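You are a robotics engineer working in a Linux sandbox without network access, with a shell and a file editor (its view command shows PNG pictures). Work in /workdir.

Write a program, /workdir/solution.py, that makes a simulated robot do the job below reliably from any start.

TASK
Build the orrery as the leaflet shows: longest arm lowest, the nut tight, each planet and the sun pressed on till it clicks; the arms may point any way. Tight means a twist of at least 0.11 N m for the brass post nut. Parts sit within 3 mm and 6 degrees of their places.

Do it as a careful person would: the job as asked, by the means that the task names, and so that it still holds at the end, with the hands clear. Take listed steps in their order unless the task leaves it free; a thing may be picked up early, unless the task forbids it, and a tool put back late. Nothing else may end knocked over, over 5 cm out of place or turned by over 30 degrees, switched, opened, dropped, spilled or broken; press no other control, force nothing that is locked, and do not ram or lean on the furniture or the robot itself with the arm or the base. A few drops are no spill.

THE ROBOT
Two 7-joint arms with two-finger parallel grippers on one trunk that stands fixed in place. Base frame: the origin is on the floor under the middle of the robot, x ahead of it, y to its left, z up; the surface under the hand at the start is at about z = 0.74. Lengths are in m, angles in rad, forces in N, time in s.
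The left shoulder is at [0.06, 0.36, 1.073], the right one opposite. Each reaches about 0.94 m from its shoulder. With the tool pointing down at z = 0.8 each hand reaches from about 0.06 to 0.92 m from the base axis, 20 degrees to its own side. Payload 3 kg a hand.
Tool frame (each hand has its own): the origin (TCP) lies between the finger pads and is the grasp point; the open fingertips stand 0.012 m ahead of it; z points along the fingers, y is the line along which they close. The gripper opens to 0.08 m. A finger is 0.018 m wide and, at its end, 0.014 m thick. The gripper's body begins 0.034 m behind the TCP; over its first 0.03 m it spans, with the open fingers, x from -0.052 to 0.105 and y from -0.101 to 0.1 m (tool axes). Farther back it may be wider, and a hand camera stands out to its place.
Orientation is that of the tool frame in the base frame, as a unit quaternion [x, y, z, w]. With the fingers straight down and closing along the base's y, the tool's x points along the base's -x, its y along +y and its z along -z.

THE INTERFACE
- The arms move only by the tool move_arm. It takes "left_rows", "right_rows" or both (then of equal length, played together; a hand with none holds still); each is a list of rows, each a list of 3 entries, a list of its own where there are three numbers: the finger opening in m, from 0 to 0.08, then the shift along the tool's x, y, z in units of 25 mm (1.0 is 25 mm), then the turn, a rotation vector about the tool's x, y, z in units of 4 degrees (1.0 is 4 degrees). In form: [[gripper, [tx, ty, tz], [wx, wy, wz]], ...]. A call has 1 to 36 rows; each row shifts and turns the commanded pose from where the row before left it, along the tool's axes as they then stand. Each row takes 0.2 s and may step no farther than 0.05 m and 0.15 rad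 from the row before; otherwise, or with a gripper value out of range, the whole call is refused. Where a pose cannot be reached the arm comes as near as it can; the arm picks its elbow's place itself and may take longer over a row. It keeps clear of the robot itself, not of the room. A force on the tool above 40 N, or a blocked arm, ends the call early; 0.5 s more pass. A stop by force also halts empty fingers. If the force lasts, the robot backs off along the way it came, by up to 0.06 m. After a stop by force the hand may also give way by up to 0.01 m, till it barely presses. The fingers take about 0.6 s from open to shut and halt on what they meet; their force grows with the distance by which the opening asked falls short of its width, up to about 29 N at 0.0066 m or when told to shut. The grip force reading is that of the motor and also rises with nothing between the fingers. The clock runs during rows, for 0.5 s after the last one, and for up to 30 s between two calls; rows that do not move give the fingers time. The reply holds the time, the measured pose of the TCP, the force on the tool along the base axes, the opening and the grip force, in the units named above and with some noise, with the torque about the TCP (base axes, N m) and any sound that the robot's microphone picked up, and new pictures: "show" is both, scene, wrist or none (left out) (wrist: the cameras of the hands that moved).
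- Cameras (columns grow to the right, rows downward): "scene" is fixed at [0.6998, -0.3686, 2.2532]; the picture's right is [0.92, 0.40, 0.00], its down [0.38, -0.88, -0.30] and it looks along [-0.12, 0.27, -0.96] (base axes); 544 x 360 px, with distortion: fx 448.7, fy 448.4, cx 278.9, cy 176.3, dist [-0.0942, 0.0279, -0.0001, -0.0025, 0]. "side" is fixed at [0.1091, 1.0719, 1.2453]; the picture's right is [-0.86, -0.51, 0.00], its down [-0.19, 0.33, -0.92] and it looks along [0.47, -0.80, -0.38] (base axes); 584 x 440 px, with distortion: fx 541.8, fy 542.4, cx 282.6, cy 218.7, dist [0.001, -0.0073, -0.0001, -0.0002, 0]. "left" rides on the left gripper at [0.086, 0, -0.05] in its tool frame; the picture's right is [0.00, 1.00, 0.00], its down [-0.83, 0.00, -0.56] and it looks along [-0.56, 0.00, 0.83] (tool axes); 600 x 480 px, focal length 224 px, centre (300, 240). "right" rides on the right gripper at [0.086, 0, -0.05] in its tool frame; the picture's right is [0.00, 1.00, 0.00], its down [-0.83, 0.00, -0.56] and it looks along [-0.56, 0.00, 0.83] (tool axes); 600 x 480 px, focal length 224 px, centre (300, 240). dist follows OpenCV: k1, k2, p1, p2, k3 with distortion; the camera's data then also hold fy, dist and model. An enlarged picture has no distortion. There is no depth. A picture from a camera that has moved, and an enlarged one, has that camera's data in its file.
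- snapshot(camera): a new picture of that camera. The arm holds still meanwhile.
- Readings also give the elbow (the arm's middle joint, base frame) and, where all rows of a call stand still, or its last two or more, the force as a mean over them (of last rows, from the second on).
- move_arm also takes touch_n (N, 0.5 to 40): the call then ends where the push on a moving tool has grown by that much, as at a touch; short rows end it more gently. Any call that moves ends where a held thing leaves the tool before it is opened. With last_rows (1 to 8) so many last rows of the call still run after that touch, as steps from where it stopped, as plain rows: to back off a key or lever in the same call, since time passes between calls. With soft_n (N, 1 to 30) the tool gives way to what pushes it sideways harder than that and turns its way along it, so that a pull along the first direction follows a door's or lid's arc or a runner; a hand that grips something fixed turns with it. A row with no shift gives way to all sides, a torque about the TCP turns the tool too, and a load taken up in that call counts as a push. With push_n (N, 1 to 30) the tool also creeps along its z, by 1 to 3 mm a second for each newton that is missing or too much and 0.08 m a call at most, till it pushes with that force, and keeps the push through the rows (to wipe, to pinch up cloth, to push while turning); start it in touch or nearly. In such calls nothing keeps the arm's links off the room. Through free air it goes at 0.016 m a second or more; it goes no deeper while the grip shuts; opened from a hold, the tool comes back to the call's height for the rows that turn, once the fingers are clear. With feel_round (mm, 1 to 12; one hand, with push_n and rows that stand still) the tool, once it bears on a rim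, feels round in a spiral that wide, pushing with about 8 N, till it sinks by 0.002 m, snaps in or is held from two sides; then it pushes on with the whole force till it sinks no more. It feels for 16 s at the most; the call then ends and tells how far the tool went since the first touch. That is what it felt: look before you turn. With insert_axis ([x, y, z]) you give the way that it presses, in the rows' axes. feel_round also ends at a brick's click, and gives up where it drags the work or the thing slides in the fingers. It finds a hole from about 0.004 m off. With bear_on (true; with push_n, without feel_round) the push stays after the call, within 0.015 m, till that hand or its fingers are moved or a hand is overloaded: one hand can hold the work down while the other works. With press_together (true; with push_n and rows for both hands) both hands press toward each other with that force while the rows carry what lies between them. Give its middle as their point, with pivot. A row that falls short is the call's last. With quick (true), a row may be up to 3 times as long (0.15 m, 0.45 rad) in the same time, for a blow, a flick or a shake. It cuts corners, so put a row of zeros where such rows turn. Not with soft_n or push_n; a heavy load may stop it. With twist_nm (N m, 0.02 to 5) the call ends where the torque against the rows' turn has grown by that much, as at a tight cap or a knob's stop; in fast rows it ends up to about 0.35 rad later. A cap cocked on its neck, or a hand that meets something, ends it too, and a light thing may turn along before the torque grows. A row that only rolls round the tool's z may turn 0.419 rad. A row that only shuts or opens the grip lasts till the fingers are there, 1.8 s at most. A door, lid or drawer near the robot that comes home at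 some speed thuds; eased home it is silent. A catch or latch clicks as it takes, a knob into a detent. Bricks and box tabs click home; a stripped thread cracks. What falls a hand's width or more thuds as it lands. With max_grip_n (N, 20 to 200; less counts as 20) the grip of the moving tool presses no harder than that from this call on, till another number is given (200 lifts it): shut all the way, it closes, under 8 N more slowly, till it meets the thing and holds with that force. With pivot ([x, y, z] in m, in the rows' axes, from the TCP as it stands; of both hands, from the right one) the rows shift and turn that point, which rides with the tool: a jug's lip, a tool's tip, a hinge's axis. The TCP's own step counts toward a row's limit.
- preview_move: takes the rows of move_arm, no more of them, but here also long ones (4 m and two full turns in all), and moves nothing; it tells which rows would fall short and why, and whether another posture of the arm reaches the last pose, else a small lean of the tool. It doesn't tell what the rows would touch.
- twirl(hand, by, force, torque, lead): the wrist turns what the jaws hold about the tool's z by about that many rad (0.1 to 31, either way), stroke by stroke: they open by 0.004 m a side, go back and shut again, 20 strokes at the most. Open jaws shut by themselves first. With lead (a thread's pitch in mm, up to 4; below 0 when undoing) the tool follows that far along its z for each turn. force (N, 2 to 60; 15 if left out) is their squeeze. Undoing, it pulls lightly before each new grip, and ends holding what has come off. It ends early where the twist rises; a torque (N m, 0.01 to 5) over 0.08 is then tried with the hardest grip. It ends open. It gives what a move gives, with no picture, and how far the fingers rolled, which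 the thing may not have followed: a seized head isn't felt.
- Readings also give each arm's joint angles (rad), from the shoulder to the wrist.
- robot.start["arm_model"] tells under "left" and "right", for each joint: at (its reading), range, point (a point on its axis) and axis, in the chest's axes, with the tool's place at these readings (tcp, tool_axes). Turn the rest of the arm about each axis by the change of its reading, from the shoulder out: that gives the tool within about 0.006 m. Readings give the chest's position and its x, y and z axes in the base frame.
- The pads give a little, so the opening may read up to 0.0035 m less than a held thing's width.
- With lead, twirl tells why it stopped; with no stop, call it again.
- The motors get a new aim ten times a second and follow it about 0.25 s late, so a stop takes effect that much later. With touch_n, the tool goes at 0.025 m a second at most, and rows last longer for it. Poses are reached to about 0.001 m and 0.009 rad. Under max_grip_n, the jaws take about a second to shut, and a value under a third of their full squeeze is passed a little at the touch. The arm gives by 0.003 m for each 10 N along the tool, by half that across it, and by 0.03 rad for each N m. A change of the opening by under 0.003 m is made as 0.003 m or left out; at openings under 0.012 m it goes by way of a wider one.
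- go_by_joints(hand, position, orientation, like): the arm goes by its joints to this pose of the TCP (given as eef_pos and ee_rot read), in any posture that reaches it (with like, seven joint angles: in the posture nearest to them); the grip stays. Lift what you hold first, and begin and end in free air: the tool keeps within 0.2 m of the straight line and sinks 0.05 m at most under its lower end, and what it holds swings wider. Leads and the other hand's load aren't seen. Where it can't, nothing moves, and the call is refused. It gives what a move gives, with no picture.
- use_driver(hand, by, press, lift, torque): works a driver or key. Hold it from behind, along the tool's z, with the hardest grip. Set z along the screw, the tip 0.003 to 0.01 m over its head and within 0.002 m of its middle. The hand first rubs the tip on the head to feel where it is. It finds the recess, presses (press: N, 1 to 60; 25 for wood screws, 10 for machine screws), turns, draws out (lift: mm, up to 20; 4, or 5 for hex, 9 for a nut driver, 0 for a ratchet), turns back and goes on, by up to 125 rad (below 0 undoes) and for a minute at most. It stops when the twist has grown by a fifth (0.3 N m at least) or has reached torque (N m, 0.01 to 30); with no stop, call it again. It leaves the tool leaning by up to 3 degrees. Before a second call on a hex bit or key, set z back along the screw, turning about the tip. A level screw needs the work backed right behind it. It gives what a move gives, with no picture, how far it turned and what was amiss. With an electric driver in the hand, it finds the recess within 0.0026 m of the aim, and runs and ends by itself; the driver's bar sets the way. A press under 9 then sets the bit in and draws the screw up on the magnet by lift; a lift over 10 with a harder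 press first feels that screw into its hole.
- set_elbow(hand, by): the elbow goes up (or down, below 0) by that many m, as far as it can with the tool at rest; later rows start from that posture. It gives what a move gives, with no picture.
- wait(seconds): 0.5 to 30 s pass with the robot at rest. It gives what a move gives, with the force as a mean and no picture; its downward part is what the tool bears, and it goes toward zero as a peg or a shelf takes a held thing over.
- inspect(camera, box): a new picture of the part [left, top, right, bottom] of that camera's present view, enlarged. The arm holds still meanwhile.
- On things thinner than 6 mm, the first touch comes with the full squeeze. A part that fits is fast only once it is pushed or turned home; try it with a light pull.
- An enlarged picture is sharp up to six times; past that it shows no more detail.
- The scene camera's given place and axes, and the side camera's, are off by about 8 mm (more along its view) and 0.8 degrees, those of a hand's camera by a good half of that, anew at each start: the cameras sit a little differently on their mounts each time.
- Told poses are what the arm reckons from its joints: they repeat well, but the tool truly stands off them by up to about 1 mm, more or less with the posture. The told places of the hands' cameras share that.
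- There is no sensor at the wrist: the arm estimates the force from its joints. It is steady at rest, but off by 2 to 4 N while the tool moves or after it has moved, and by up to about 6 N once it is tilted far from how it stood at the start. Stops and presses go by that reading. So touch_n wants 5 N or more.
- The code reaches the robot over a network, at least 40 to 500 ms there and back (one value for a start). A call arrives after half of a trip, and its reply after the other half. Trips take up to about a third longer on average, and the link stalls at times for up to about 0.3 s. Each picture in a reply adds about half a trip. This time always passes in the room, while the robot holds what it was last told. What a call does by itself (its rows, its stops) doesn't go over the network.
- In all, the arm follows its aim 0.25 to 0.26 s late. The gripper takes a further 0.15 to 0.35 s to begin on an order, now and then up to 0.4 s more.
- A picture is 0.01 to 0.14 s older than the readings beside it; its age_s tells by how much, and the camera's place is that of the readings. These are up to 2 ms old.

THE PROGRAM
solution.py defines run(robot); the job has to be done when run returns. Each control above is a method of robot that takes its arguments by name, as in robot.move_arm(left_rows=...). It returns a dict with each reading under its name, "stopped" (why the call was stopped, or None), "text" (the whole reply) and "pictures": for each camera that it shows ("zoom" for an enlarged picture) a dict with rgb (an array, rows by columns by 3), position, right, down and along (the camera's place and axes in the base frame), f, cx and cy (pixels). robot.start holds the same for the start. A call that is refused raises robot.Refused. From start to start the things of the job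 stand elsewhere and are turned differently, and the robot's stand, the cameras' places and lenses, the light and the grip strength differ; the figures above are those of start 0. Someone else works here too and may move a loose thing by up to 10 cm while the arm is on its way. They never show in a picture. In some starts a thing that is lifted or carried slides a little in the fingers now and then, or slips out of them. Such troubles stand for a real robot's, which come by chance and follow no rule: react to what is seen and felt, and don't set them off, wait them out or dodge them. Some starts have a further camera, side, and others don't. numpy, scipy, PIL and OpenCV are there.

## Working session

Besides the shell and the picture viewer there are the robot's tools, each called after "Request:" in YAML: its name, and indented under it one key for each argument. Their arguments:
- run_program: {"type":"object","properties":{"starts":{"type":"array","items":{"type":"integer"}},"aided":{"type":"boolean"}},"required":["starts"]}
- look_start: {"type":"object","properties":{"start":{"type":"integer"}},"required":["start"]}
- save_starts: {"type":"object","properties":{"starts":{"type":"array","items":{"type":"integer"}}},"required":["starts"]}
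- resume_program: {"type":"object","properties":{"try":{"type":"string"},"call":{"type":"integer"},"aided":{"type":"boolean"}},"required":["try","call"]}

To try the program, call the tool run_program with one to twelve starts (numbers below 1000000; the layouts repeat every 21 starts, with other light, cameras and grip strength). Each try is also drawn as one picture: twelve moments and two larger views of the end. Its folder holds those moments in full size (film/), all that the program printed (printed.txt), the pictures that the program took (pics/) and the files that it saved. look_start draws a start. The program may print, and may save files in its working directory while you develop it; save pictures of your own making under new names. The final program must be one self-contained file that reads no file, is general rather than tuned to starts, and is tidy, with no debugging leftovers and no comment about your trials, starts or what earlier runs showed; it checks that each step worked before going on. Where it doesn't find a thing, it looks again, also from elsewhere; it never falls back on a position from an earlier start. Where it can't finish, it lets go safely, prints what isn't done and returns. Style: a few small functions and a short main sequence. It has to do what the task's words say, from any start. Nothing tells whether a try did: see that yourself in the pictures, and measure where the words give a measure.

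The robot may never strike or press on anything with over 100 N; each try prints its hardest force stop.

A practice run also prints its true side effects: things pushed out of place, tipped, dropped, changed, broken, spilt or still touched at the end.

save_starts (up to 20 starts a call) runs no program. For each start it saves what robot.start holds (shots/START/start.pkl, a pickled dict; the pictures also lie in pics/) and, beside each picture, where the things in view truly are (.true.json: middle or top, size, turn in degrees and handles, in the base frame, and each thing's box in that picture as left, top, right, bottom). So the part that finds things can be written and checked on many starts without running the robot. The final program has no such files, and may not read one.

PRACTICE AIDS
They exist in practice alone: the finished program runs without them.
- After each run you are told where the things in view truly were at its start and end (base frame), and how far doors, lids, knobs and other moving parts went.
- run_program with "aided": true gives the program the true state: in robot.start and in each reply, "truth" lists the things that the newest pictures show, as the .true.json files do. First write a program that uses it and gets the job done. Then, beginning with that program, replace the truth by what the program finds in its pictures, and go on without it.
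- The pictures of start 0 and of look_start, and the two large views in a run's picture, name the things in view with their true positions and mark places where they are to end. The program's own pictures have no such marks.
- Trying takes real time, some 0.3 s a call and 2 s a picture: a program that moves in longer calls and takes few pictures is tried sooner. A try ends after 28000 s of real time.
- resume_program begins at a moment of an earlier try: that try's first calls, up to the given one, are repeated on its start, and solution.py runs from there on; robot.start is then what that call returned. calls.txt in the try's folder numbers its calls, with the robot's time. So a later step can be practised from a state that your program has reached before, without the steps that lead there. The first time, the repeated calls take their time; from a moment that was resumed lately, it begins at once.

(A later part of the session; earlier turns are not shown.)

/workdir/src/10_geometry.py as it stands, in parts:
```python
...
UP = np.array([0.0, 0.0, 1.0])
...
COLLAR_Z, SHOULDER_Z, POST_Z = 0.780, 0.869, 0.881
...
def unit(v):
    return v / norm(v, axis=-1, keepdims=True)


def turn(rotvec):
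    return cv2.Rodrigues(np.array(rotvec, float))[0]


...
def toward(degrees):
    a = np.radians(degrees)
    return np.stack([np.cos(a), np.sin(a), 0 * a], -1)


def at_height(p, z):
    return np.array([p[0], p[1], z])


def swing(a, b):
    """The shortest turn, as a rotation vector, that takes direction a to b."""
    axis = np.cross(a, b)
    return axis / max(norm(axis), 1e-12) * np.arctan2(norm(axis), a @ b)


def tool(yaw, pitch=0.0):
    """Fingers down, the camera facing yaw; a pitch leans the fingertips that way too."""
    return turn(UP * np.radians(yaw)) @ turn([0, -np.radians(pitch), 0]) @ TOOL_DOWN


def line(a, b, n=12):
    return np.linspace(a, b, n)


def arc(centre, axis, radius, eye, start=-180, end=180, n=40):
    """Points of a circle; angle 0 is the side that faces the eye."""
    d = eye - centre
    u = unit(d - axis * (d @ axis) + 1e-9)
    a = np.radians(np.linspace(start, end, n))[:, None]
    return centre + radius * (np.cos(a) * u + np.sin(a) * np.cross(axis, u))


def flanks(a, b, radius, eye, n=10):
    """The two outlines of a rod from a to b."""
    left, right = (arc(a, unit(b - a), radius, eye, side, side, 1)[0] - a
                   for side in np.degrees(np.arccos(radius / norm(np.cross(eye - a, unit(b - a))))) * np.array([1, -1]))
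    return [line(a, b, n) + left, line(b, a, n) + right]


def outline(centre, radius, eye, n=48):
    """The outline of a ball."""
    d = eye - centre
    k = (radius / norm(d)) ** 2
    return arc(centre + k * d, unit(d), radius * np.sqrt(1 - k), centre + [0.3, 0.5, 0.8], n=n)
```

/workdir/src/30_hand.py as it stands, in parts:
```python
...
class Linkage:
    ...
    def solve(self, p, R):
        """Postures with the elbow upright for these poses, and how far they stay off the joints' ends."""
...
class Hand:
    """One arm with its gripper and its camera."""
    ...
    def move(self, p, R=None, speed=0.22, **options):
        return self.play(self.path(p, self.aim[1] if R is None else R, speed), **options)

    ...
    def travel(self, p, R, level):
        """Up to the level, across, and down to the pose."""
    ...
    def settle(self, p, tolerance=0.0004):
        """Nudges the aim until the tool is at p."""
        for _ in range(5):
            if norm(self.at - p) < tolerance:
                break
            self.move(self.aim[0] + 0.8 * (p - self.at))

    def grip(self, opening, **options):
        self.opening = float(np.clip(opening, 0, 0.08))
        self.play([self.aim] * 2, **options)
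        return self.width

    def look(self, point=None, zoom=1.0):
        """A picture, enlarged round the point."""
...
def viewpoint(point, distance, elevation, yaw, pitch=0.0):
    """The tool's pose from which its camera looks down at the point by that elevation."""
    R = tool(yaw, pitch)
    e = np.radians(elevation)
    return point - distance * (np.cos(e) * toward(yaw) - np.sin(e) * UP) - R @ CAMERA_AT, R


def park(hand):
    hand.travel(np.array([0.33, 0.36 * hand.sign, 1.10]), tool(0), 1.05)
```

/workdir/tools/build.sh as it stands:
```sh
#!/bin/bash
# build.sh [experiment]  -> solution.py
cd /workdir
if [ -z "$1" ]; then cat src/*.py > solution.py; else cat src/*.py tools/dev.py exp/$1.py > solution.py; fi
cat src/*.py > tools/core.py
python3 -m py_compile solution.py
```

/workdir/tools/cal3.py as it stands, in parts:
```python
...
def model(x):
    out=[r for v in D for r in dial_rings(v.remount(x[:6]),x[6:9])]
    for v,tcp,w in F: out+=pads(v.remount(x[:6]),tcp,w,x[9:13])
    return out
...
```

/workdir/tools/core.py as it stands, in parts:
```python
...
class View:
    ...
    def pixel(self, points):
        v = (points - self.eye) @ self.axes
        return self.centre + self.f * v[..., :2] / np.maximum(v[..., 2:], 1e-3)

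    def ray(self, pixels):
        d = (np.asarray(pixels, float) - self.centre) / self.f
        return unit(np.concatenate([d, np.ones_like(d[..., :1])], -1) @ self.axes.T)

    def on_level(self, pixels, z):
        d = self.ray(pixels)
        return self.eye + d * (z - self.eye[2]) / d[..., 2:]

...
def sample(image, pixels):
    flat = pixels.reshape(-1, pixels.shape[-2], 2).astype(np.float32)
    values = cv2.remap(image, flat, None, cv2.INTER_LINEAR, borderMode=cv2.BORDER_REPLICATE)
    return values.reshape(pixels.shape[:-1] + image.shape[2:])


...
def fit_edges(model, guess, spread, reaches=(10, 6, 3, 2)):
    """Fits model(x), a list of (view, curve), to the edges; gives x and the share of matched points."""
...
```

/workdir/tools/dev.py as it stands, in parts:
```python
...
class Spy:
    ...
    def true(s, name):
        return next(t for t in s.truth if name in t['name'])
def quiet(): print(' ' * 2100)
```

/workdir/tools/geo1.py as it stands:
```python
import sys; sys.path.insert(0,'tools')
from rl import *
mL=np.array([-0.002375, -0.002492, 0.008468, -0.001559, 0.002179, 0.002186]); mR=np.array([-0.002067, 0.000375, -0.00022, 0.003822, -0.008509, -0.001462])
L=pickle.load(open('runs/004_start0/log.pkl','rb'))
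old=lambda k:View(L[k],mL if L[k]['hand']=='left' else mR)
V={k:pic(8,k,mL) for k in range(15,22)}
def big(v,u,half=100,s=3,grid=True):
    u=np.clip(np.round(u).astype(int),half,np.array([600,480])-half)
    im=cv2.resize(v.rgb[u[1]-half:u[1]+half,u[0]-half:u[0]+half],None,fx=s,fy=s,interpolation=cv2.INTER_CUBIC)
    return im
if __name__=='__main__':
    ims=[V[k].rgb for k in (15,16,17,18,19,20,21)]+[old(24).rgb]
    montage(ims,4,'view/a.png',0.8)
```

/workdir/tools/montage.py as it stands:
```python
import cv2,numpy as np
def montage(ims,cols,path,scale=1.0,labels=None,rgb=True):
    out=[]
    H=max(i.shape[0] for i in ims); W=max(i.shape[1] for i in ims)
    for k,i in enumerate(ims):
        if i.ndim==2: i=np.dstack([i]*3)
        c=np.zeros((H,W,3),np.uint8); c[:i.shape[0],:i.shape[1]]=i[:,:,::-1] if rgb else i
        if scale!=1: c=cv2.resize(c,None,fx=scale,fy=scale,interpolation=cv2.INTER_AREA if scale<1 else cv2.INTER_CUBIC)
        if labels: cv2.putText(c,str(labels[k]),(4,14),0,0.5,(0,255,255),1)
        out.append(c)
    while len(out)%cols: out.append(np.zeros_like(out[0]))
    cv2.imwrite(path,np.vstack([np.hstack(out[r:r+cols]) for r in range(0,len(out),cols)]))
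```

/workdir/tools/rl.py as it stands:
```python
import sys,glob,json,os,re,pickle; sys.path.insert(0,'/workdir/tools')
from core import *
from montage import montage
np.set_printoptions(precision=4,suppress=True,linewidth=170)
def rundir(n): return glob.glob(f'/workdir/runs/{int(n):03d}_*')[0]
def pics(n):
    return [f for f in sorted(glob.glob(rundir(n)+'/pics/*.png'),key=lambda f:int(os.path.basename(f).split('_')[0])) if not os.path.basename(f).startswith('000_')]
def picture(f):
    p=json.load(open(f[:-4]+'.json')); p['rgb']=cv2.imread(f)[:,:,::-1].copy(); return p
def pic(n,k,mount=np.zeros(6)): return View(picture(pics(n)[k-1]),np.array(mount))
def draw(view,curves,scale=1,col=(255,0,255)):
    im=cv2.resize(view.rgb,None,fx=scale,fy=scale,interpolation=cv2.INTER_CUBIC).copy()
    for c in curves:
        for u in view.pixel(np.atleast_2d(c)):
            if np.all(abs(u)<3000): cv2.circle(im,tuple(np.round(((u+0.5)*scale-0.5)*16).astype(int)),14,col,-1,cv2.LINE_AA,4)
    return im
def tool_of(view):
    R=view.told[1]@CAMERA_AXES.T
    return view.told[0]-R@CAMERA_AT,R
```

View /workdir/view/a.png

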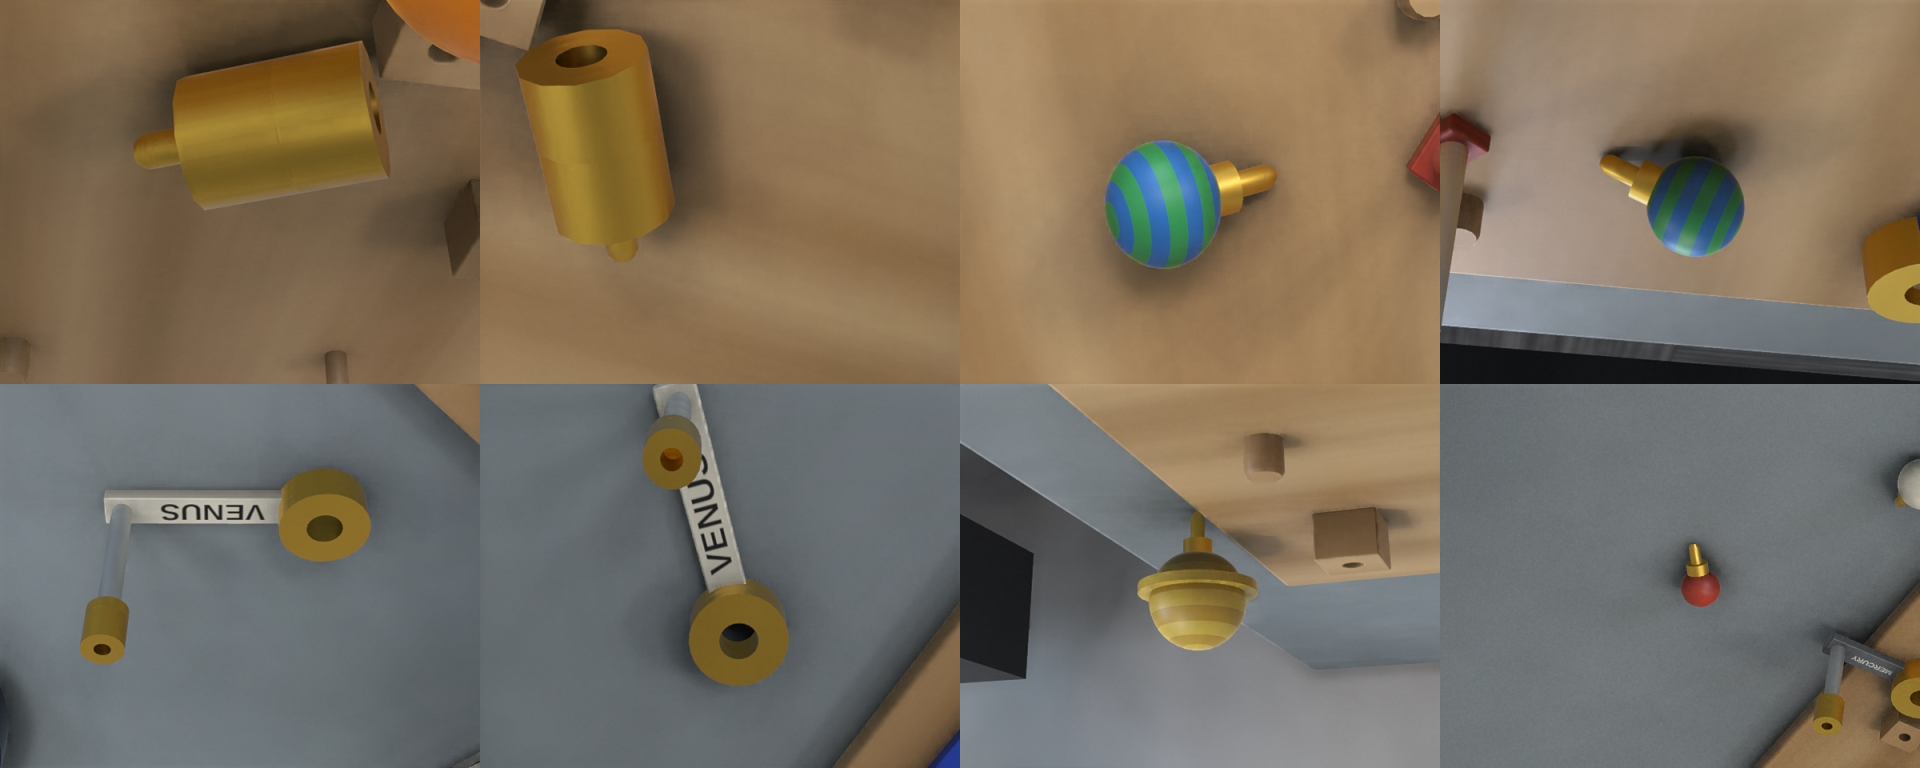

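```bash
cd /workdir; cat > tools/geo2.py <<'EOF'
from geo1 import *
def tri(*obs):
    A=np.zeros((3,3)); b=np.zeros(3)
    for v,u in obs:
        d=v.ray(np.array(u)/0.8); M=np.eye(3)-np.outer(d,d); A+=M; b+=M@v.eye
    return np.linalg.solve(A,b)
ims=[]
def show(model,x):
    M=model(x)
    for v in dict.fromkeys(m[0] for m in M):
        c=[m[1] for m in M if m[0] is v]; u=v.pixel(np.concatenate(c)); u=np.clip(((u.min(0)+u.max(0))/2).astype(int),200,[400,280])
        ims.append(draw(v,c)[u[1]-200:u[1]+200,u[0]-200:u[0]+200])
# venus arm
a,b=V[19],V[20]
hub=tri((a,(324,144)),(b,(258,257))); sock=tri((a,(102,265)),(b,(191,75))); print(hub,sock,norm((hub-sock)[:2]))
def arm(x):
    hub,sock=x[:3],x[3:6]; rh,hh,rhole,rs,hs,rsh,ru,wb,zt,zb,ext=x[6:]; d=unit(at_height(sock-hub,0)); n=np.cross(UP,d); out=[]
    for v in(a,b):
        out+=[(v,arc(hub,UP,rh,v.eye,50,310)),(v,arc(hub,UP,rhole,v.eye)),(v,arc(sock,UP,rs,v.eye,60,300)),(v,arc(sock,UP,rsh,v.eye,n=20))]
        for s in(1,-1): out+=[(v,line(hub+d*0.015+s*n*wb-zt*UP,hub+d*0.035+s*n*wb-zt*UP))]
    v=a; out+=[(v,arc(hub-hh*UP,UP,rh,v.eye,-50,50)),(v,arc(sock-hs*UP,UP,rs,v.eye,-80,80,14))]+[(v,c) for c in flanks(sock-0.022*UP,sock-0.04*UP,ru,v.eye)]
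    s=np.sign((v.eye-hub)@n); out+=[(v,line(hub+d*0.015+s*n*wb-zb*UP,hub+d*0.055+s*n*wb-zb*UP)),(v,line(hub+d*ext-n*0.003-zt*UP,hub+d*ext+n*0.003-zt*UP))]
    return out
x,m=fit_edges(arm,[*hub,*sock,0.0125,0.011,0.005,0.0055,0.014,0.002,0.003,0.005,0.007,0.011,0.062],0.001,(6,4,3,2)); print('arm',x[:6]*1000,'len',norm((x[:3]-x[3:6])[:2]),'\n rh,hh,rhole,rs,hs,rsh,ru,wb,zt,zb,ext',x[6:]*1000,m); show(arm,x)
# earth
a,b=V[17],V[18]
c=tri((a,(203,204)),(b,(256,206))); t=tri((a,(315,174)),(b,(161,160))); print(c,t,norm(c-t))
def ball(x):
    c=x[:3]; ax=unit(x[3:6]); r,rc,lc,rp,lt=x[6:]; out=[]
    for v in(a,b):
        out+=[(v,outline(c,r,v.eye))]+[(v,k) for k in flanks(c+ax*(r+0.0005),c+ax*(lc-0.0005),rc,v.eye)+flanks(c+ax*(lc+0.001),c+ax*(lt-0.002),rp,v.eye)]
        out+=[(v,outline(c+ax*(lt-rp),rp,v.eye,24))]
        w=unit(np.cross(ax,v.eye-c))
        out+=[(v,line(c+ax*lc+s*w*0.0026,c+ax*lc+s*w*0.0036,4)) for s in(1,-1)]
    return out
x,m=fit_edges(ball,[*c,*(t-c),0.0095,0.004,0.013,0.002,0.0205],0.0007,(5,3,2)); print('earth',x[:3]*1000,np.degrees(np.arccos(-unit(x[3:6])[2])),'r,rc,lc,rp,lt',x[6:]*1000,m); show(ball,x)
# nut
a,b=V[15],V[16]
e=tri((a,(376,110)),(b,(101,56))); t=tri((a,(135,153)),(b,(143,258))); print(e,t,norm(e-t))
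def nut(x):
    e=x[:3]; ax=unit(x[3:6]); r,l,rp,lt,rh=x[6:]; out=[]
    for v in(a,b):
        out+=[(v,k) for k in flanks(e+ax*0.002,e+ax*(l-0.002),r,v.eye)]+[(v,arc(e,ax,r,v.eye)),(v,arc(e+ax*l,ax,r,v.eye,-80,80)),(v,arc(e,ax,rh,v.eye,n=20)),(v,outline(e+ax*(lt-rp),rp,v.eye,24))]
    out+=[(a,k) for k in flanks(e+ax*(l+0.002),e+ax*(lt-0.003),rp,a.eye)]
    return out
x,m=fit_edges(nut,[*e,*(t-e),0.0115,0.032,0.003,0.041,0.004],0.001,(8,5,3,2)); print('nut',x[:3]*1000,unit(x[3:6]),'r,l,rp,lt,rh',x[6:]*1000,m); show(nut,x)
# saturn
v=V[21]; c=np.array([0.334,-0.271,0.764])
def sat(x):
    c=x[:3]; r,rf,z1,z0=x[3:]
    return [(v,outline(c,r,v.eye)),(v,arc(c+z1*UP,UP,rf,v.eye,-130,130)),(v,arc(c+z0*UP,UP,rf,v.eye,-80,80))]
x,m=fit_edges(sat,[*c,0.013,0.016,0,-0.003],np.array([1,1,1,1e-3,1,1,1])*0.001,(8,5,3,2)); print('sat',x*1000,m); show(sat,x)
# sun
a,b=old(16),old(17)
c=tri((a,(264,140)),(b,(142,200)))
sun=lambda x:[(v,outline(x[:3],x[3],v.eye)) for v in(a,b)]
x,m=fit_edges(sun,[*c,0.022],0.002); print('sun',x*1000,m)
# ring
a,b=old(22),old(23)
c=tri((a,(254,194)),(b,(238,293)))
ring=lambda x:[(v,k) for v in(a,b) for k in(arc(x[:3],UP,x[3],v.eye),arc(x[:3],UP,x[4],v.eye),arc(x[:3]-x[5]*UP,UP,x[3],v.eye,-70,70))]
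x,m=fit_edges(ring,[*c,0.0225,0.0135,0.004],0.001,(5,3,2)); print('ring',x*1000,m); show(ring,x)
montage(ims,5,'view/a.png')
EOF
python3 tools/geo2.py
```

```text
[0.5401 0.2693 0.7509] [0.4989 0.2289 0.7934] 0.057702048671642844
arm [540.0775 269.3296 751.0693 498.8725 228.9156 793.4291] len 0.057715984615884466 
 rh,hh,rhole,rs,hs,rsh,ru,wb,zt,zb,ext [12.8997 10.8725  5.0337  5.4183 11.9705  2.0634  2.9835  5.0148  7.2338 10.518  62.9069] 0.9637803334640556
[0.395  0.3973 0.7584] [0.3952 0.4162 0.7501] 0.020621158786489416
earth [395.0284 397.3261 758.5061] 66.0149256320426 r,rc,lc,rp,lt [ 9.3706  3.9455 12.8395  1.979  20.5364] 0.8086314775343076
[0.519  0.4959 0.7603] [0.5374 0.4598 0.76  ] 0.04048722864302482
nut [519.1342 495.778  760.1013] [ 0.4597 -0.8881 -0.006 ] r,l,rp,lt,rh [10.7971 33.0329  2.9434 40.6787  4.231 ] 0.5501316560588605
sat [ 333.6504 -271.5384  763.4625   13.       15.6978   -0.7846   -4.2655] 0.7074410663226864
sun [468.1354 499.0941 768.1745  19.9939] 0.4545205137130696
ring [ 627.8004 -270.2676  756.9375   22.8025   13.3117    4.1928] 0.9958333333333333
```

View /workdir/view/a.png

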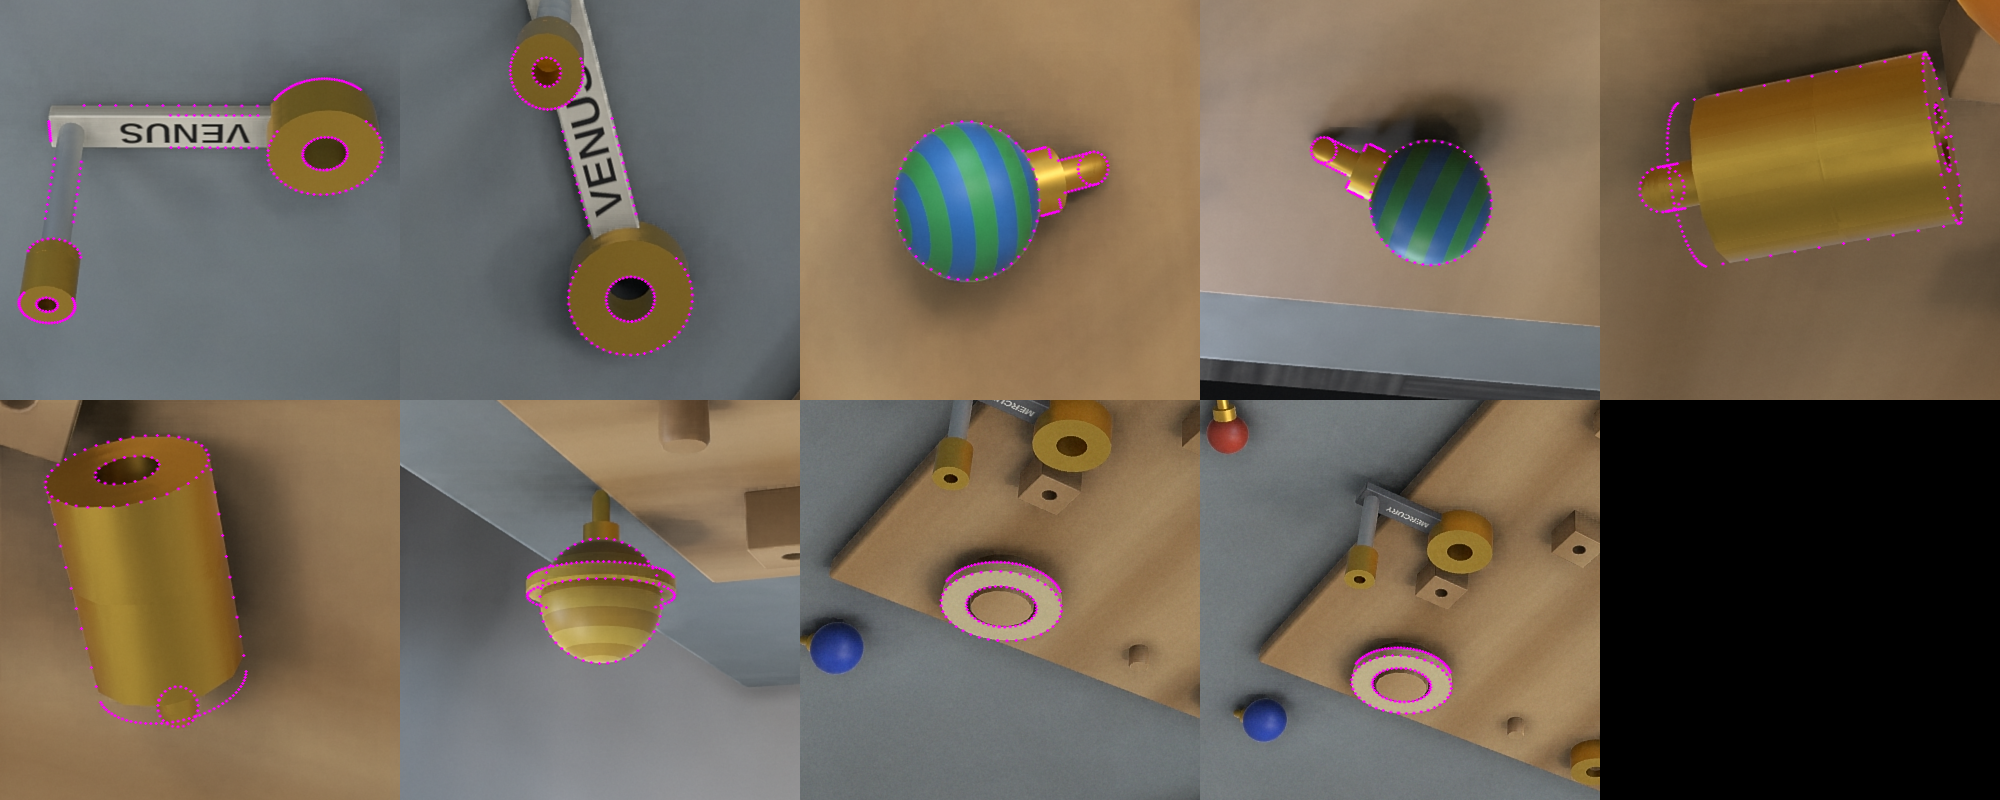

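```bash
cd /workdir
grep -n CAL -A1 runs/008_start0/printed.txt | cut -c1-80
cat >> tools/dev.py <<'EOF'
MOUNT0 = dict(left=[-0.002375,-0.002492,0.008468,-0.001559,0.002179,0.002186], right=[-0.002067,0.000375,-0.00022,0.003822,-0.008509,-0.001462])
def hands0(robot):
    print('start keys', list(robot.start.keys())[-8:])
    if 'arm_model' not in robot.start:
        robot.start = dict(robot.start, arm_model=pickle.load(open('/workdir/shots/0/start.pkl', 'rb'))['arm_model'])
    hs = [Hand(robot, s) for s in ('left', 'right')]
    for h in hs: h.mount = np.array(MOUNT0[h.side]); h.opening = min(0.08, h.width)
    return hs
def run(robot):
    try: go(Spy(robot))
    except (Failed, robot.Refused) as e: print('FAILED', repr(e))
    finally: quiet()
EOF
cat > exp/common1.txt <<'EOF'
ARMS=dict(neptune=(0.223,0.118),uranus=(0.199,0.107),saturn=(0.164,0.094),jupiter=(0.124,0.080),mars=(0.098,0.077),earth=(0.078,0.064),venus=(0.058,0.053),mercury=(0.040,0.044))
def brass(view):
    r,g,b=cv2.GaussianBlur(view.rgb.astype(np.float32),(0,0),1).transpose(2,0,1)+5
    return np.clip((np.minimum(r,1.25*g)-b)/(r+g+b)*6-1.1,0,1)
def socket_model(v,top,ax=UP):
    return [(v,arc(top,ax,0.0055,v.eye,70,290,24)),(v,arc(top,ax,0.0021,v.eye,n=20)),(v,arc(top-0.012*ax,ax,0.0055,v.eye,-80,80,12))]+[(v,c) for c in flanks(top-0.001*ax,top-0.011*ax,0.0055,v.eye,6)]
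def hub_model(v,top,ax=UP):
    return [(v,arc(top,ax,0.0129,v.eye,60,300)),(v,arc(top,ax,0.0051,v.eye,n=30)),(v,arc(top-0.011*ax,ax,0.0129,v.eye,-70,70,20))]
def shift_search(v,curves,reach):
    gx,gy=[cv2.Sobel(cv2.GaussianBlur(v.tone,(0,0),1.2),-1,*d) for d in((1,0),(0,1))]
    px=[v.pixel(c) for c in curves]; n=np.concatenate([unit(np.gradient(p,axis=0))[:,::-1]*[1,-1] for p in px]); px=np.concatenate(px)
    g=np.stack(np.meshgrid(*[np.arange(-reach,reach+1,1.5)]*2),-1).reshape(-1,1,2)
    s=np.minimum(norm(sample(gx,px+g)*n[:,:1]+sample(gy,px+g)*n[:,1:],axis=-1),4).mean(1)
    return g[s.argmax(),0]
def locate(v,model,guess,reach=40):
    d=shift_search(v,[m[1] for m in model(v,guess)],reach)
    p=v.on_level(v.pixel(guess)+d,guess[2])
    x,m=fit_edges(lambda x:model(v,x),p,np.array([0.002,0.002,0.0002]),(5,3,2))
    print('  located',x,'moved',(x-guess)*1000,m); return x
def in_hand_hub(h,sock_t,hub_t):
    # hub on the sphere about the held socket
    g=h.at+h.axes@hub_t; v=h.look(g,6); d=shift_search(v,[m[1] for m in hub_model(v,g)],80)
    s=h.at+h.axes@sock_t; rad=norm(hub_t-sock_t)
    def on_sphere(u):
        r=v.ray(u); b=(s-v.eye)@r; return v.eye+r*(b+np.sqrt(b*b-norm(s-v.eye)**2+rad**2))
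    u,m=fit_edges(lambda u:hub_model(v,on_sphere(u)),v.pixel(g)+d,3,(5,3,2))
    t=h.axes.T@(on_sphere(u)-h.at); print('  hub in hand',t*1000,'was',hub_t*1000,m); return t
EOF
cat exp/common1.txt > exp/e1.py; cat >> exp/e1.py <<'EOF'
def go(robot):
    L,Rr=hands0(robot); post=np.array([0.4783,0.0765,POST_Z])
    ln,ht=ARMS['neptune']; s=np.array([0.5955,0.342,0.867])
    L.travel(s+0.06*UP,tool(-90),0.98); L.grip(0.03)
    s=locate(L.look(s,6),socket_model,s)
    L.move(s-0.003*UP,speed=0.08); L.settle(s-0.003*UP); L.look(s,3)
    L.grip(0); print('width',L.width)
    sock_t=L.axes.T@(s-L.at); hub_t=L.axes.T@(s-[ln,0,ht-0.011]-L.at)
    hub_t=in_hand_hub(L,sock_t,hub_t)
    L.move(L.at+0.16*UP,speed=0.08)
    t1=in_hand_hub(L,sock_t,hub_t)
    robot.wait(seconds=5)
    t1=in_hand_hub(L,sock_t,t1)
    R=tool(0); goal=post+(0.011+0.012)*UP
    L.travel(goal-R@t1,R,1.03)
    t1=in_hand_hub(L,sock_t,t1)
    droop=swing(unit(t1-sock_t),unit(hub_t-sock_t)); print('droop',np.degrees(droop))
    R=R@turn(droop); L.move(goal-R@t1,R,speed=0.05); L.settle(goal-L.axes@t1)
    t1=in_hand_hub(L,sock_t,t1)
    Rr.travel(*viewpoint(post,0.2,25,10,20),1.0); Rr.look(post,5)
    L.settle(goal-L.axes@t1)
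    for dz in (0.015,0.012,0.02,0.03,0.035):
        st=L.move(L.aim[0]-dz*UP,speed=0.03,touch_n=6); Rr.look(L.at+L.axes@t1,4)
        if st: break
EOF
tools/build.sh e1
```

```text
24:CAL [0.4781991366651703, 0.07655638967032558, 0.881] [-0.002375158902547694, 
25-#18 t=24.5 move_arm {'left_rows': 2} [0.4186, 0.0776, 1.0495] F [-0.5, 0.6, -
--
49:CAL [0.4786393587180282, 0.07575364371761732, 0.881] [-0.002067343908218621, 
50-#36 t=51.4 move_arm {'right_rows': 2} [0.4185, 0.0765, 1.0507] F [-0.4, 0.5, 
```

Request:
resume_program:
  try: "008_start0"
  call: 37
  aided: true

```text
start 0: the program ran to its end; ended at 101 s after 40 calls; force stops 0; side effects: orrery neptune arm is still touched; picture: runs/009_start0/film.png
truly, at the start (base frame, m): orrery stand middle [0.478, 0.077, 0.811], turned -23.0 degrees; blue neptune arm middle [0.48, 0.342, 0.808], turned 0.0 degrees; teal uranus arm middle [0.468, -0.102, 0.802], turned 0.0 degrees; yellow saturn arm middle [0.71, 0.603, 0.787], turned -2.0 degrees; brown jupiter arm middle [0.575, -0.152, 0.789], turned 180.0 degrees; red mars arm middle [0.357, 0.478, 0.787], turned -40.0 degrees; green earth arm middle [0.324, -0.009, 0.772], turned 99.0 degrees; white venus arm middle [0.522, 0.252, 0.767], turned -135.0 degrees; grey mercury arm middle [0.534, -0.315, 0.771], turned -87.0 degrees; cream planet ring middle [0.623, -0.272, 0.76], turned -90.0 degrees; blue neptune ball middle [0.706, -0.306, 0.748], turned -32.0 degrees; teal uranus ball middle [0.429, 0.276, 0.749], turned -105.0 degrees; yellow saturn ball middle [0.334, -0.271, 0.758], turned 147.0 degrees; brown jupiter ball middle [0.718, 0.487, 0.753], turned -49.0 degrees; red mars ball middle [0.536, -0.401, 0.746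], turned -143.0 degrees; green earth ball middle [0.395, 0.402, 0.756], turned 90.0 degrees
truly, at the end (base frame, m): orrery stand middle [0.478, 0.077, 0.811], turned -23.0 degrees; blue neptune arm middle [0.478, 0.184, 0.842], turned 90.0 degrees; teal uranus arm middle [0.468, -0.102, 0.802], turned 0.0 degrees; yellow saturn arm middle [0.71, 0.603, 0.787], turned -2.0 degrees; brown jupiter arm middle [0.575, -0.152, 0.789], turned 180.0 degrees; red mars arm middle [0.357, 0.478, 0.787], turned -40.0 degrees; green earth arm middle [0.324, -0.009, 0.772], turned 99.0 degrees; white venus arm middle [0.522, 0.252, 0.767], turned -135.0 degrees; grey mercury arm middle [0.534, -0.315, 0.771], turned -87.0 degrees; cream planet ring middle [0.623, -0.272, 0.76], turned -90.0 degrees; blue neptune ball middle [0.706, -0.306, 0.748], turned -32.0 degrees; teal uranus ball middle [0.429, 0.276, 0.749], turned -105.0 degrees; yellow saturn ball middle [0.334, -0.271, 0.758], turned 147.0 degrees; brown jupiter ball middle [0.718, 0.487, 0.753], turned -49.0 degrees; red mars ball middle [0.536, -0.401, 0.746], turned -143.0 degrees; green earth ball middle [0.395, 0.402, 0.756], turned 90.0 degrees
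: 'right', 'box': [227, 199, 377, 319]} 
#37 t=98.4 move_arm {'left_rows': 6, 'touch_n': 6} [0.4793, 0.2989, 0.9328] F [-0.4, 0.5, -0.5] w 0.0104 28.9 
#38 pic12 inspect {'camera': 'right', 'box': [227, 175, 377, 295]} 
#39 t=100.7 move_arm {'left_rows': 6, 'touch_n': 6} [0.4791, 0.299, 0.8978] F [-0.1, 0.4, -0.4] w 0.0104 29.1 
#40 pic13 inspect {'camera': 'right', 'box': [227, 150, 377, 270]}
```

```bash
cd /workdir; cat > tools/log.sh <<'EOF'
#!/bin/bash
# log.sh RUN [from] [to]
grep -v '^ *$' /workdir/runs/$(printf %03d $1)_*/printed.txt | grep -v '^   q' | sed -E "s/'position'.*'orientation': [^}]*//; s/move_arm //; s/_rows': /:/; s/inspect \{'camera': '(l|r)[^}]*\}/\1/" | cut -c1-${W:-220} | sed -n "${2:-1},${3:-\$}p"
EOF
chmod +x tools/log.sh; tools/log.sh 9; cat > tools/show.py <<'EOF'
from rl import *
n=int(sys.argv[1]); ks=[int(k) for k in sys.argv[4:]] or range(1,len(pics(n))+1)
montage([picture(pics(n)[k-1])['rgb'] for k in ks],int(sys.argv[2]),'/workdir/view/a.png',float(sys.argv[3]),labels=list(ks))
EOF
python3 tools/show.py 9 4 0.7 1 2 4 7 8 9 10 13
```

```text
start keys ['right_finger_force', 'right_joint angles', 'right_elbow', 'chest position', 'chest axes', 'truth', 'pictures', 'arm_model']
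#1 t=56.9 go_by_joints {'hand': 'left', } [0.5956, 0.342, 0.9801] F [0.1, 3.3, 0.9] w 0.0697 0.1 
#2 t=58.0 {'left:2} [0.5955, 0.3419, 0.9272] F [0.4, 0.5, 1.0] w 0.0697 0.0 
#3 t=59.7 {'left:2} [0.5956, 0.3419, 0.927] F [0.2, 0.2, 0.7] w 0.0299 0.0 
#4 pic1 l 
  located [0.5952 0.3412 0.8668] moved [-0.3229 -0.7562 -0.167 ] 0.9705882352941176
#5 t=61.6 {'left:4} [0.5952, 0.3411, 0.8639] F [0.0, 1.8, 0.9] w 0.0299 0.0 
#6 pic2 l 
#7 t=63.3 {'left:2} [0.5952, 0.3411, 0.8639] F [0.2, 2.0, 0.9] w 0.0104 29.2 
width 0.0104
#8 pic3 l 
  hub in hand [  -0.3538 -222.5384  105.079 ] was [  -0.2985 -222.8755  104.382 ] 0.6
#9 t=66.6 {'left:11} [0.5949, 0.3416, 1.0248] F [-0.6, 0.9, -0.7] w 0.0104 28.8 
#10 pic4 l 
  hub in hand [  -0.4789 -222.4183  105.3255] was [  -0.3538 -222.5384  105.079 ] 0.4888888888888889
#11 t=72.7 wait {'seconds': 5} [0.33, -0.3598, 1.0995] F [-0.7, -0.7, -0.5] w 0.0697 0.0 
#12 pic5 l 
  hub in hand [  -0.5191 -222.331   105.5044] was [  -0.4789 -222.4183  105.3255] 0.5300630979282683
#13 t=73.9 {'left:1} [0.5949, 0.3414, 1.0303] F [-1.6, 1.6, -2.0] w 0.0104 29.4 
#14 t=77.0 go_by_joints {'hand': 'left', } [0.4775, 0.2988, 1.0298] F [0.5, 1.4, -1.8] w 0.0104 29.0 
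#15 t=78.0 {'left:1} [0.4773, 0.2993, 1.0099] F [-0.4, 2.2, -1.1] w 0.0104 29.1 
#16 pic6 l 
  hub in hand [   3.6577 -222.6159  104.8635] was [  -0.5191 -222.331   105.5044] 0.5111111111111111
droop [-0.0527 -0.4057 -0.836 ]
#17 t=79.2 {'left:1} [0.4772, 0.299, 1.0087] F [0.1, 1.5, -0.7] w 0.0104 28.6 
#18 t=80.1 {'left:1} [0.4797, 0.2991, 1.0094] F [-0.7, 2.2, -0.7] w 0.0104 29.4 
#19 t=81.0 {'left:1} [0.4797, 0.299, 1.0094] F [-0.7, 2.1, -0.6] w 0.0104 29.0 
#20 t=81.9 {'left:1} [0.4783, 0.2996, 1.0083] F [0.0, 1.5, -0.1] w 0.0104 29.2 
#21 t=82.8 {'left:1} [0.4788, 0.2986, 1.0093] F [0.4, 2.1, 0.1] w 0.0104 28.7 
#22 t=83.7 {'left:1} [0.4797, 0.299, 1.009] F [0.4, 1.8, 0.7] w 0.0104 28.8 
#23 pic7 l 
  hub in hand [   3.1804 -222.4776  105.163 ] was [   3.6577 -222.6159  104.8635] 0.47996821217488256
#24 t=86.6 go_by_joints {'hand': 'right', } [0.3962, 0.0622, 0.9997] F [-1.8, 0.8, -1.3] w 0.0697 0.0 
#25 t=87.7 {'right:2} [0.3962, 0.0621, 0.9478] F [-1.8, -0.2, -1.3] w 0.0697 0.1 
#26 pic8 r 
#27 t=88.8 {'left:1} [0.4786, 0.299, 1.0087] F [1.4, 0.1, -0.3] w 0.0104 28.8 
#28 t=89.7 {'left:1} [0.4786, 0.299, 1.0086] F [1.3, 0.2, -0.5] w 0.0104 29.3 
#29 t=90.7 {'left:1} [0.4786, 0.2991, 1.0096] F [1.4, 0.1, -0.7] w 0.0104 28.6 
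#30 t=91.6 {'left:1} [0.4786, 0.2991, 1.0094] F [1.5, 0.0, -0.9] w 0.0104 28.9 
#31 t=92.8 {'left:3, 'touch_n': 6} [0.4787, 0.2991, 0.9946] F [-0.7, -1.5, 0.3] w 0.0104 29.0 
#32 pic9 r 
#33 t=94.5 {'left:3, 'touch_n': 6} [0.4786, 0.2989, 0.9816] F [-0.2, -2.1, -0.2] w 0.0104 28.6 
#34 pic10 r 
#35 t=96.2 {'left:4, 'touch_n': 6} [0.4784, 0.2989, 0.9625] F [1.7, -0.1, -1.7] w 0.0104 29.4 
#36 pic11 r 
#37 t=98.4 {'left:6, 'touch_n': 6} [0.4793, 0.2989, 0.9328] F [-0.4, 0.5, -0.5] w 0.0104 28.9 
#38 pic12 r 
#39 t=100.7 {'left:6, 'touch_n': 6} [0.4791, 0.299, 0.8978] F [-0.1, 0.4, -0.4] w 0.0104 29.1 
#40 pic13 r 
```

View /workdir/view/a.png

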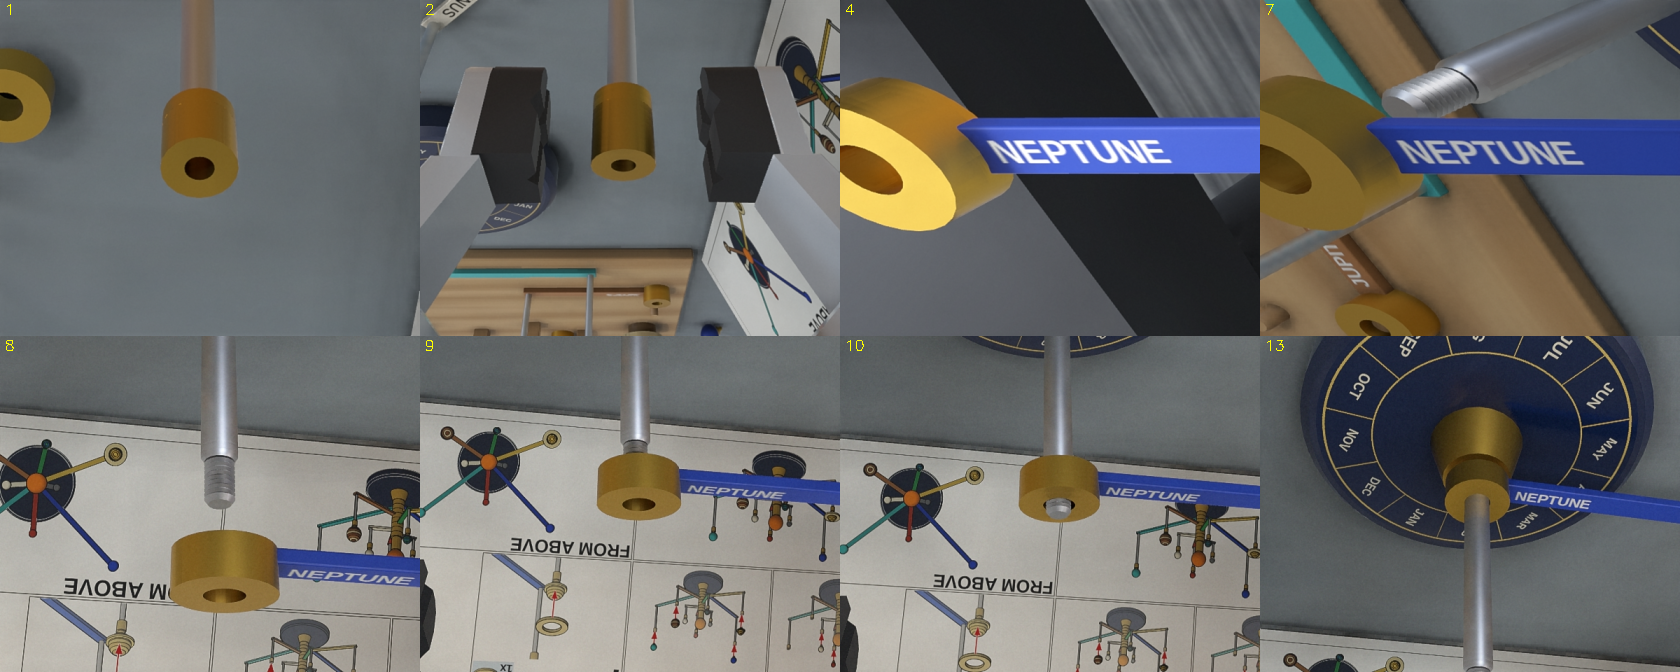

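```bash
cd /workdir
cat exp/common1.txt > exp/e2.py; cat >> exp/e2.py <<'EOF'
def mount(robot,h,name,yaw_pick,direction,k,post):
    ln,ht=ARMS[name]; t=robot.true(name+' arm'); d=toward(t['yaw']); c=np.array(t['centre'])
    s=at_height(c+d*(ln/2+0.0035),t['foot_top_z'][1])
    h.travel(s+0.06*UP,tool(yaw_pick),0.98); h.grip(0.03)
    s=locate(h.look(s,6),socket_model,s)
    h.move(s-0.003*UP,speed=0.08); h.grip(0)
    sock_t=h.axes.T@(s-h.at); hub_t=h.axes.T@(s-d*ln-(ht-0.011)*UP-h.at)
    h.move(at_height(h.at,0.91+ht),speed=0.12)
    R=tool(yaw_pick+direction-t['yaw']); goal=post+(0.011+0.02)*UP
    h.travel(goal-R@hub_t,R,0.91+ht)
    t1=in_hand_hub(h,sock_t,hub_t)
    h.move(post+0.014*UP-R@t1,speed=0.03)
    st=h.move(at_height(post,COLLAR_Z+0.011*(k+1)-0.004)-R@t1,speed=0.05,touch_n=7)
    print('MOUNT',name,'hub top at',h.at+h.axes@t1,'expected',COLLAR_Z+0.011*(k+1))
    h.grip(0.02); h.move(at_height(h.at,0.98))
def go(robot):
    L,Rr=hands0(robot); post=np.array([0.4783,0.0765,POST_Z])
    L.opening=0; L.move(L.at-0.005*UP,speed=0.03,touch_n=7); L.grip(0.02); L.move(at_height(L.at,0.98))
    Rr.travel(np.array([0.5,-0.2,1.05]),tool(0),1.05); Rr.grip(0.04); print('HAND',Rr.at.tolist(),Rr.axes.tolist())
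    for p,yaw,pitch in (([0.47,0.08,1.12],-90,50),([0.72,-0.02,1.08],-140,45)):
        try: L.travel(np.array(p),tool(yaw,pitch),1.06); L.look(Rr.at+0.08*UP,1.3)
        except (Failed,robot.Refused) as e: print('FAILED',e)
    L.travel(np.array([0.6,0.3,1.1]),tool(0,45),1.06); L.look()
    L.travel(np.array([0.6,0.3,1.3]),tool(0,45),1.06); L.look()
    park(L)
    mount(robot,Rr,'uranus',90,-90,1,post); park(Rr)
    mount(robot,L,'saturn',-80,50,2,post); park(L)
    mount(robot,Rr,'jupiter',90,-50,3,post); park(Rr)
    mount(robot,L,'mars',-110,20,4,post); park(L)
    mount(robot,Rr,'earth',-20,-15,5,post); park(Rr)
    mount(robot,L,'venus',-70,75,6,post); park(L)
    mount(robot,Rr,'mercury',-10,-80,7,post)
    Rr.travel(*viewpoint(post,0.25,30,10,15),1.0); Rr.look(post,2); Rr.look(post,6); park(Rr)
EOF
tools/build.sh e2
```

```text
(no output)
```

Request:
resume_program:
  try: "009_start0"
  call: 77
  aided: true

```text
start 0: the program ran to its end; ended at 114 s after 9 calls; force stops 0; side effects: none; picture: runs/010_start0/film.png
truly, at the start (base frame, m): orrery stand middle [0.478, 0.077, 0.811], turned -23.0 degrees; blue neptune arm middle [0.48, 0.342, 0.808], turned 0.0 degrees; teal uranus arm middle [0.468, -0.102, 0.802], turned 0.0 degrees; yellow saturn arm middle [0.71, 0.603, 0.787], turned -2.0 degrees; brown jupiter arm middle [0.575, -0.152, 0.789], turned 180.0 degrees; red mars arm middle [0.357, 0.478, 0.787], turned -40.0 degrees; green earth arm middle [0.324, -0.009, 0.772], turned 99.0 degrees; white venus arm middle [0.522, 0.252, 0.767], turned -135.0 degrees; grey mercury arm middle [0.534, -0.315, 0.771], turned -87.0 degrees; cream planet ring middle [0.623, -0.272, 0.76], turned -90.0 degrees; blue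 neptune ball middle [0.706, -0.306, 0.748], turned -32.0 degrees; teal uranus ball middle [0.429, 0.276, 0.749], turned -105.0 degrees; yellow saturn ball middle [0.334, -0.271, 0.758], turned 147.0 degrees; brown jupiter ball middle [0.718, 0.487, 0.753], turned -49.0 degrees; red mars ball middle [0.536, -0.401, 0.746], turned -143.0 degrees; green earth ball middle [0.395, 0.402, 0.756], turned 90.0 degrees
truly, at the end (base frame, m): orrery stand middle [0.478, 0.077, 0.811], turned -23.0 degrees; blue neptune arm middle [0.478, 0.186, 0.835], turned 90.0 degrees; teal uranus arm middle [0.468, -0.102, 0.802], turned 0.0 degrees; yellow saturn arm middle [0.71, 0.603, 0.787], turned -2.0 degrees; brown jupiter arm middle [0.575, -0.152, 0.789], turned 180.0 degrees; red mars arm middle [0.357, 0.478, 0.787], turned -40.0 degrees; green earth arm middle [0.324, -0.009, 0.772], turned 99.0 degrees; white venus arm middle [0.522, 0.252, 0.767], turned -135.0 degrees; grey mercury arm middle [0.534, -0.315, 0.771], turned -87.0 degrees; cream planet ring middle [0.623, -0.272, 0.76], turned -90.0 degrees; blue neptune ball middle [0.706, -0.306, 0.748], turned -32.0 degrees; teal uranus ball middle [0.429, 0.276, 0.749], turned -105.0 degrees; yellow saturn ball middle [0.334, -0.271, 0.758], turned 147.0 degrees; brown jupiter ball middle [0.718, 0.487, 0.753], turned -49.0 degrees; red mars ball middle [0.536, -0.401, 0.746], turned -143.0 degrees; green earth ball middle [0.395, 0.402, 0.756], turned 90.0 degrees
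]} [0.4695, 0.0797, 1.12] F [2.7, 2.0, -2.9] w 0.0203 0.0 
   q [ 0.3935 -0.3153  0.      2.4354  1.0617  0.9445 -1.8071] [ 0.0275  0.0013 -0.023  -0.0004 -0.0097 -0.0035  0.0021] [-0.5 -0.3  0. ] [ 0.1668 -0.1027 -0.2202]
#9 pic1 inspect {'camera': 'left', 'box': [90, 108, 552, 477]} 
FAILED the left hand cannot reach [ 0.72 -0.02  1.08]
FAILED Failed('the left hand cannot reach [0.6 0.3 1.1]')
```

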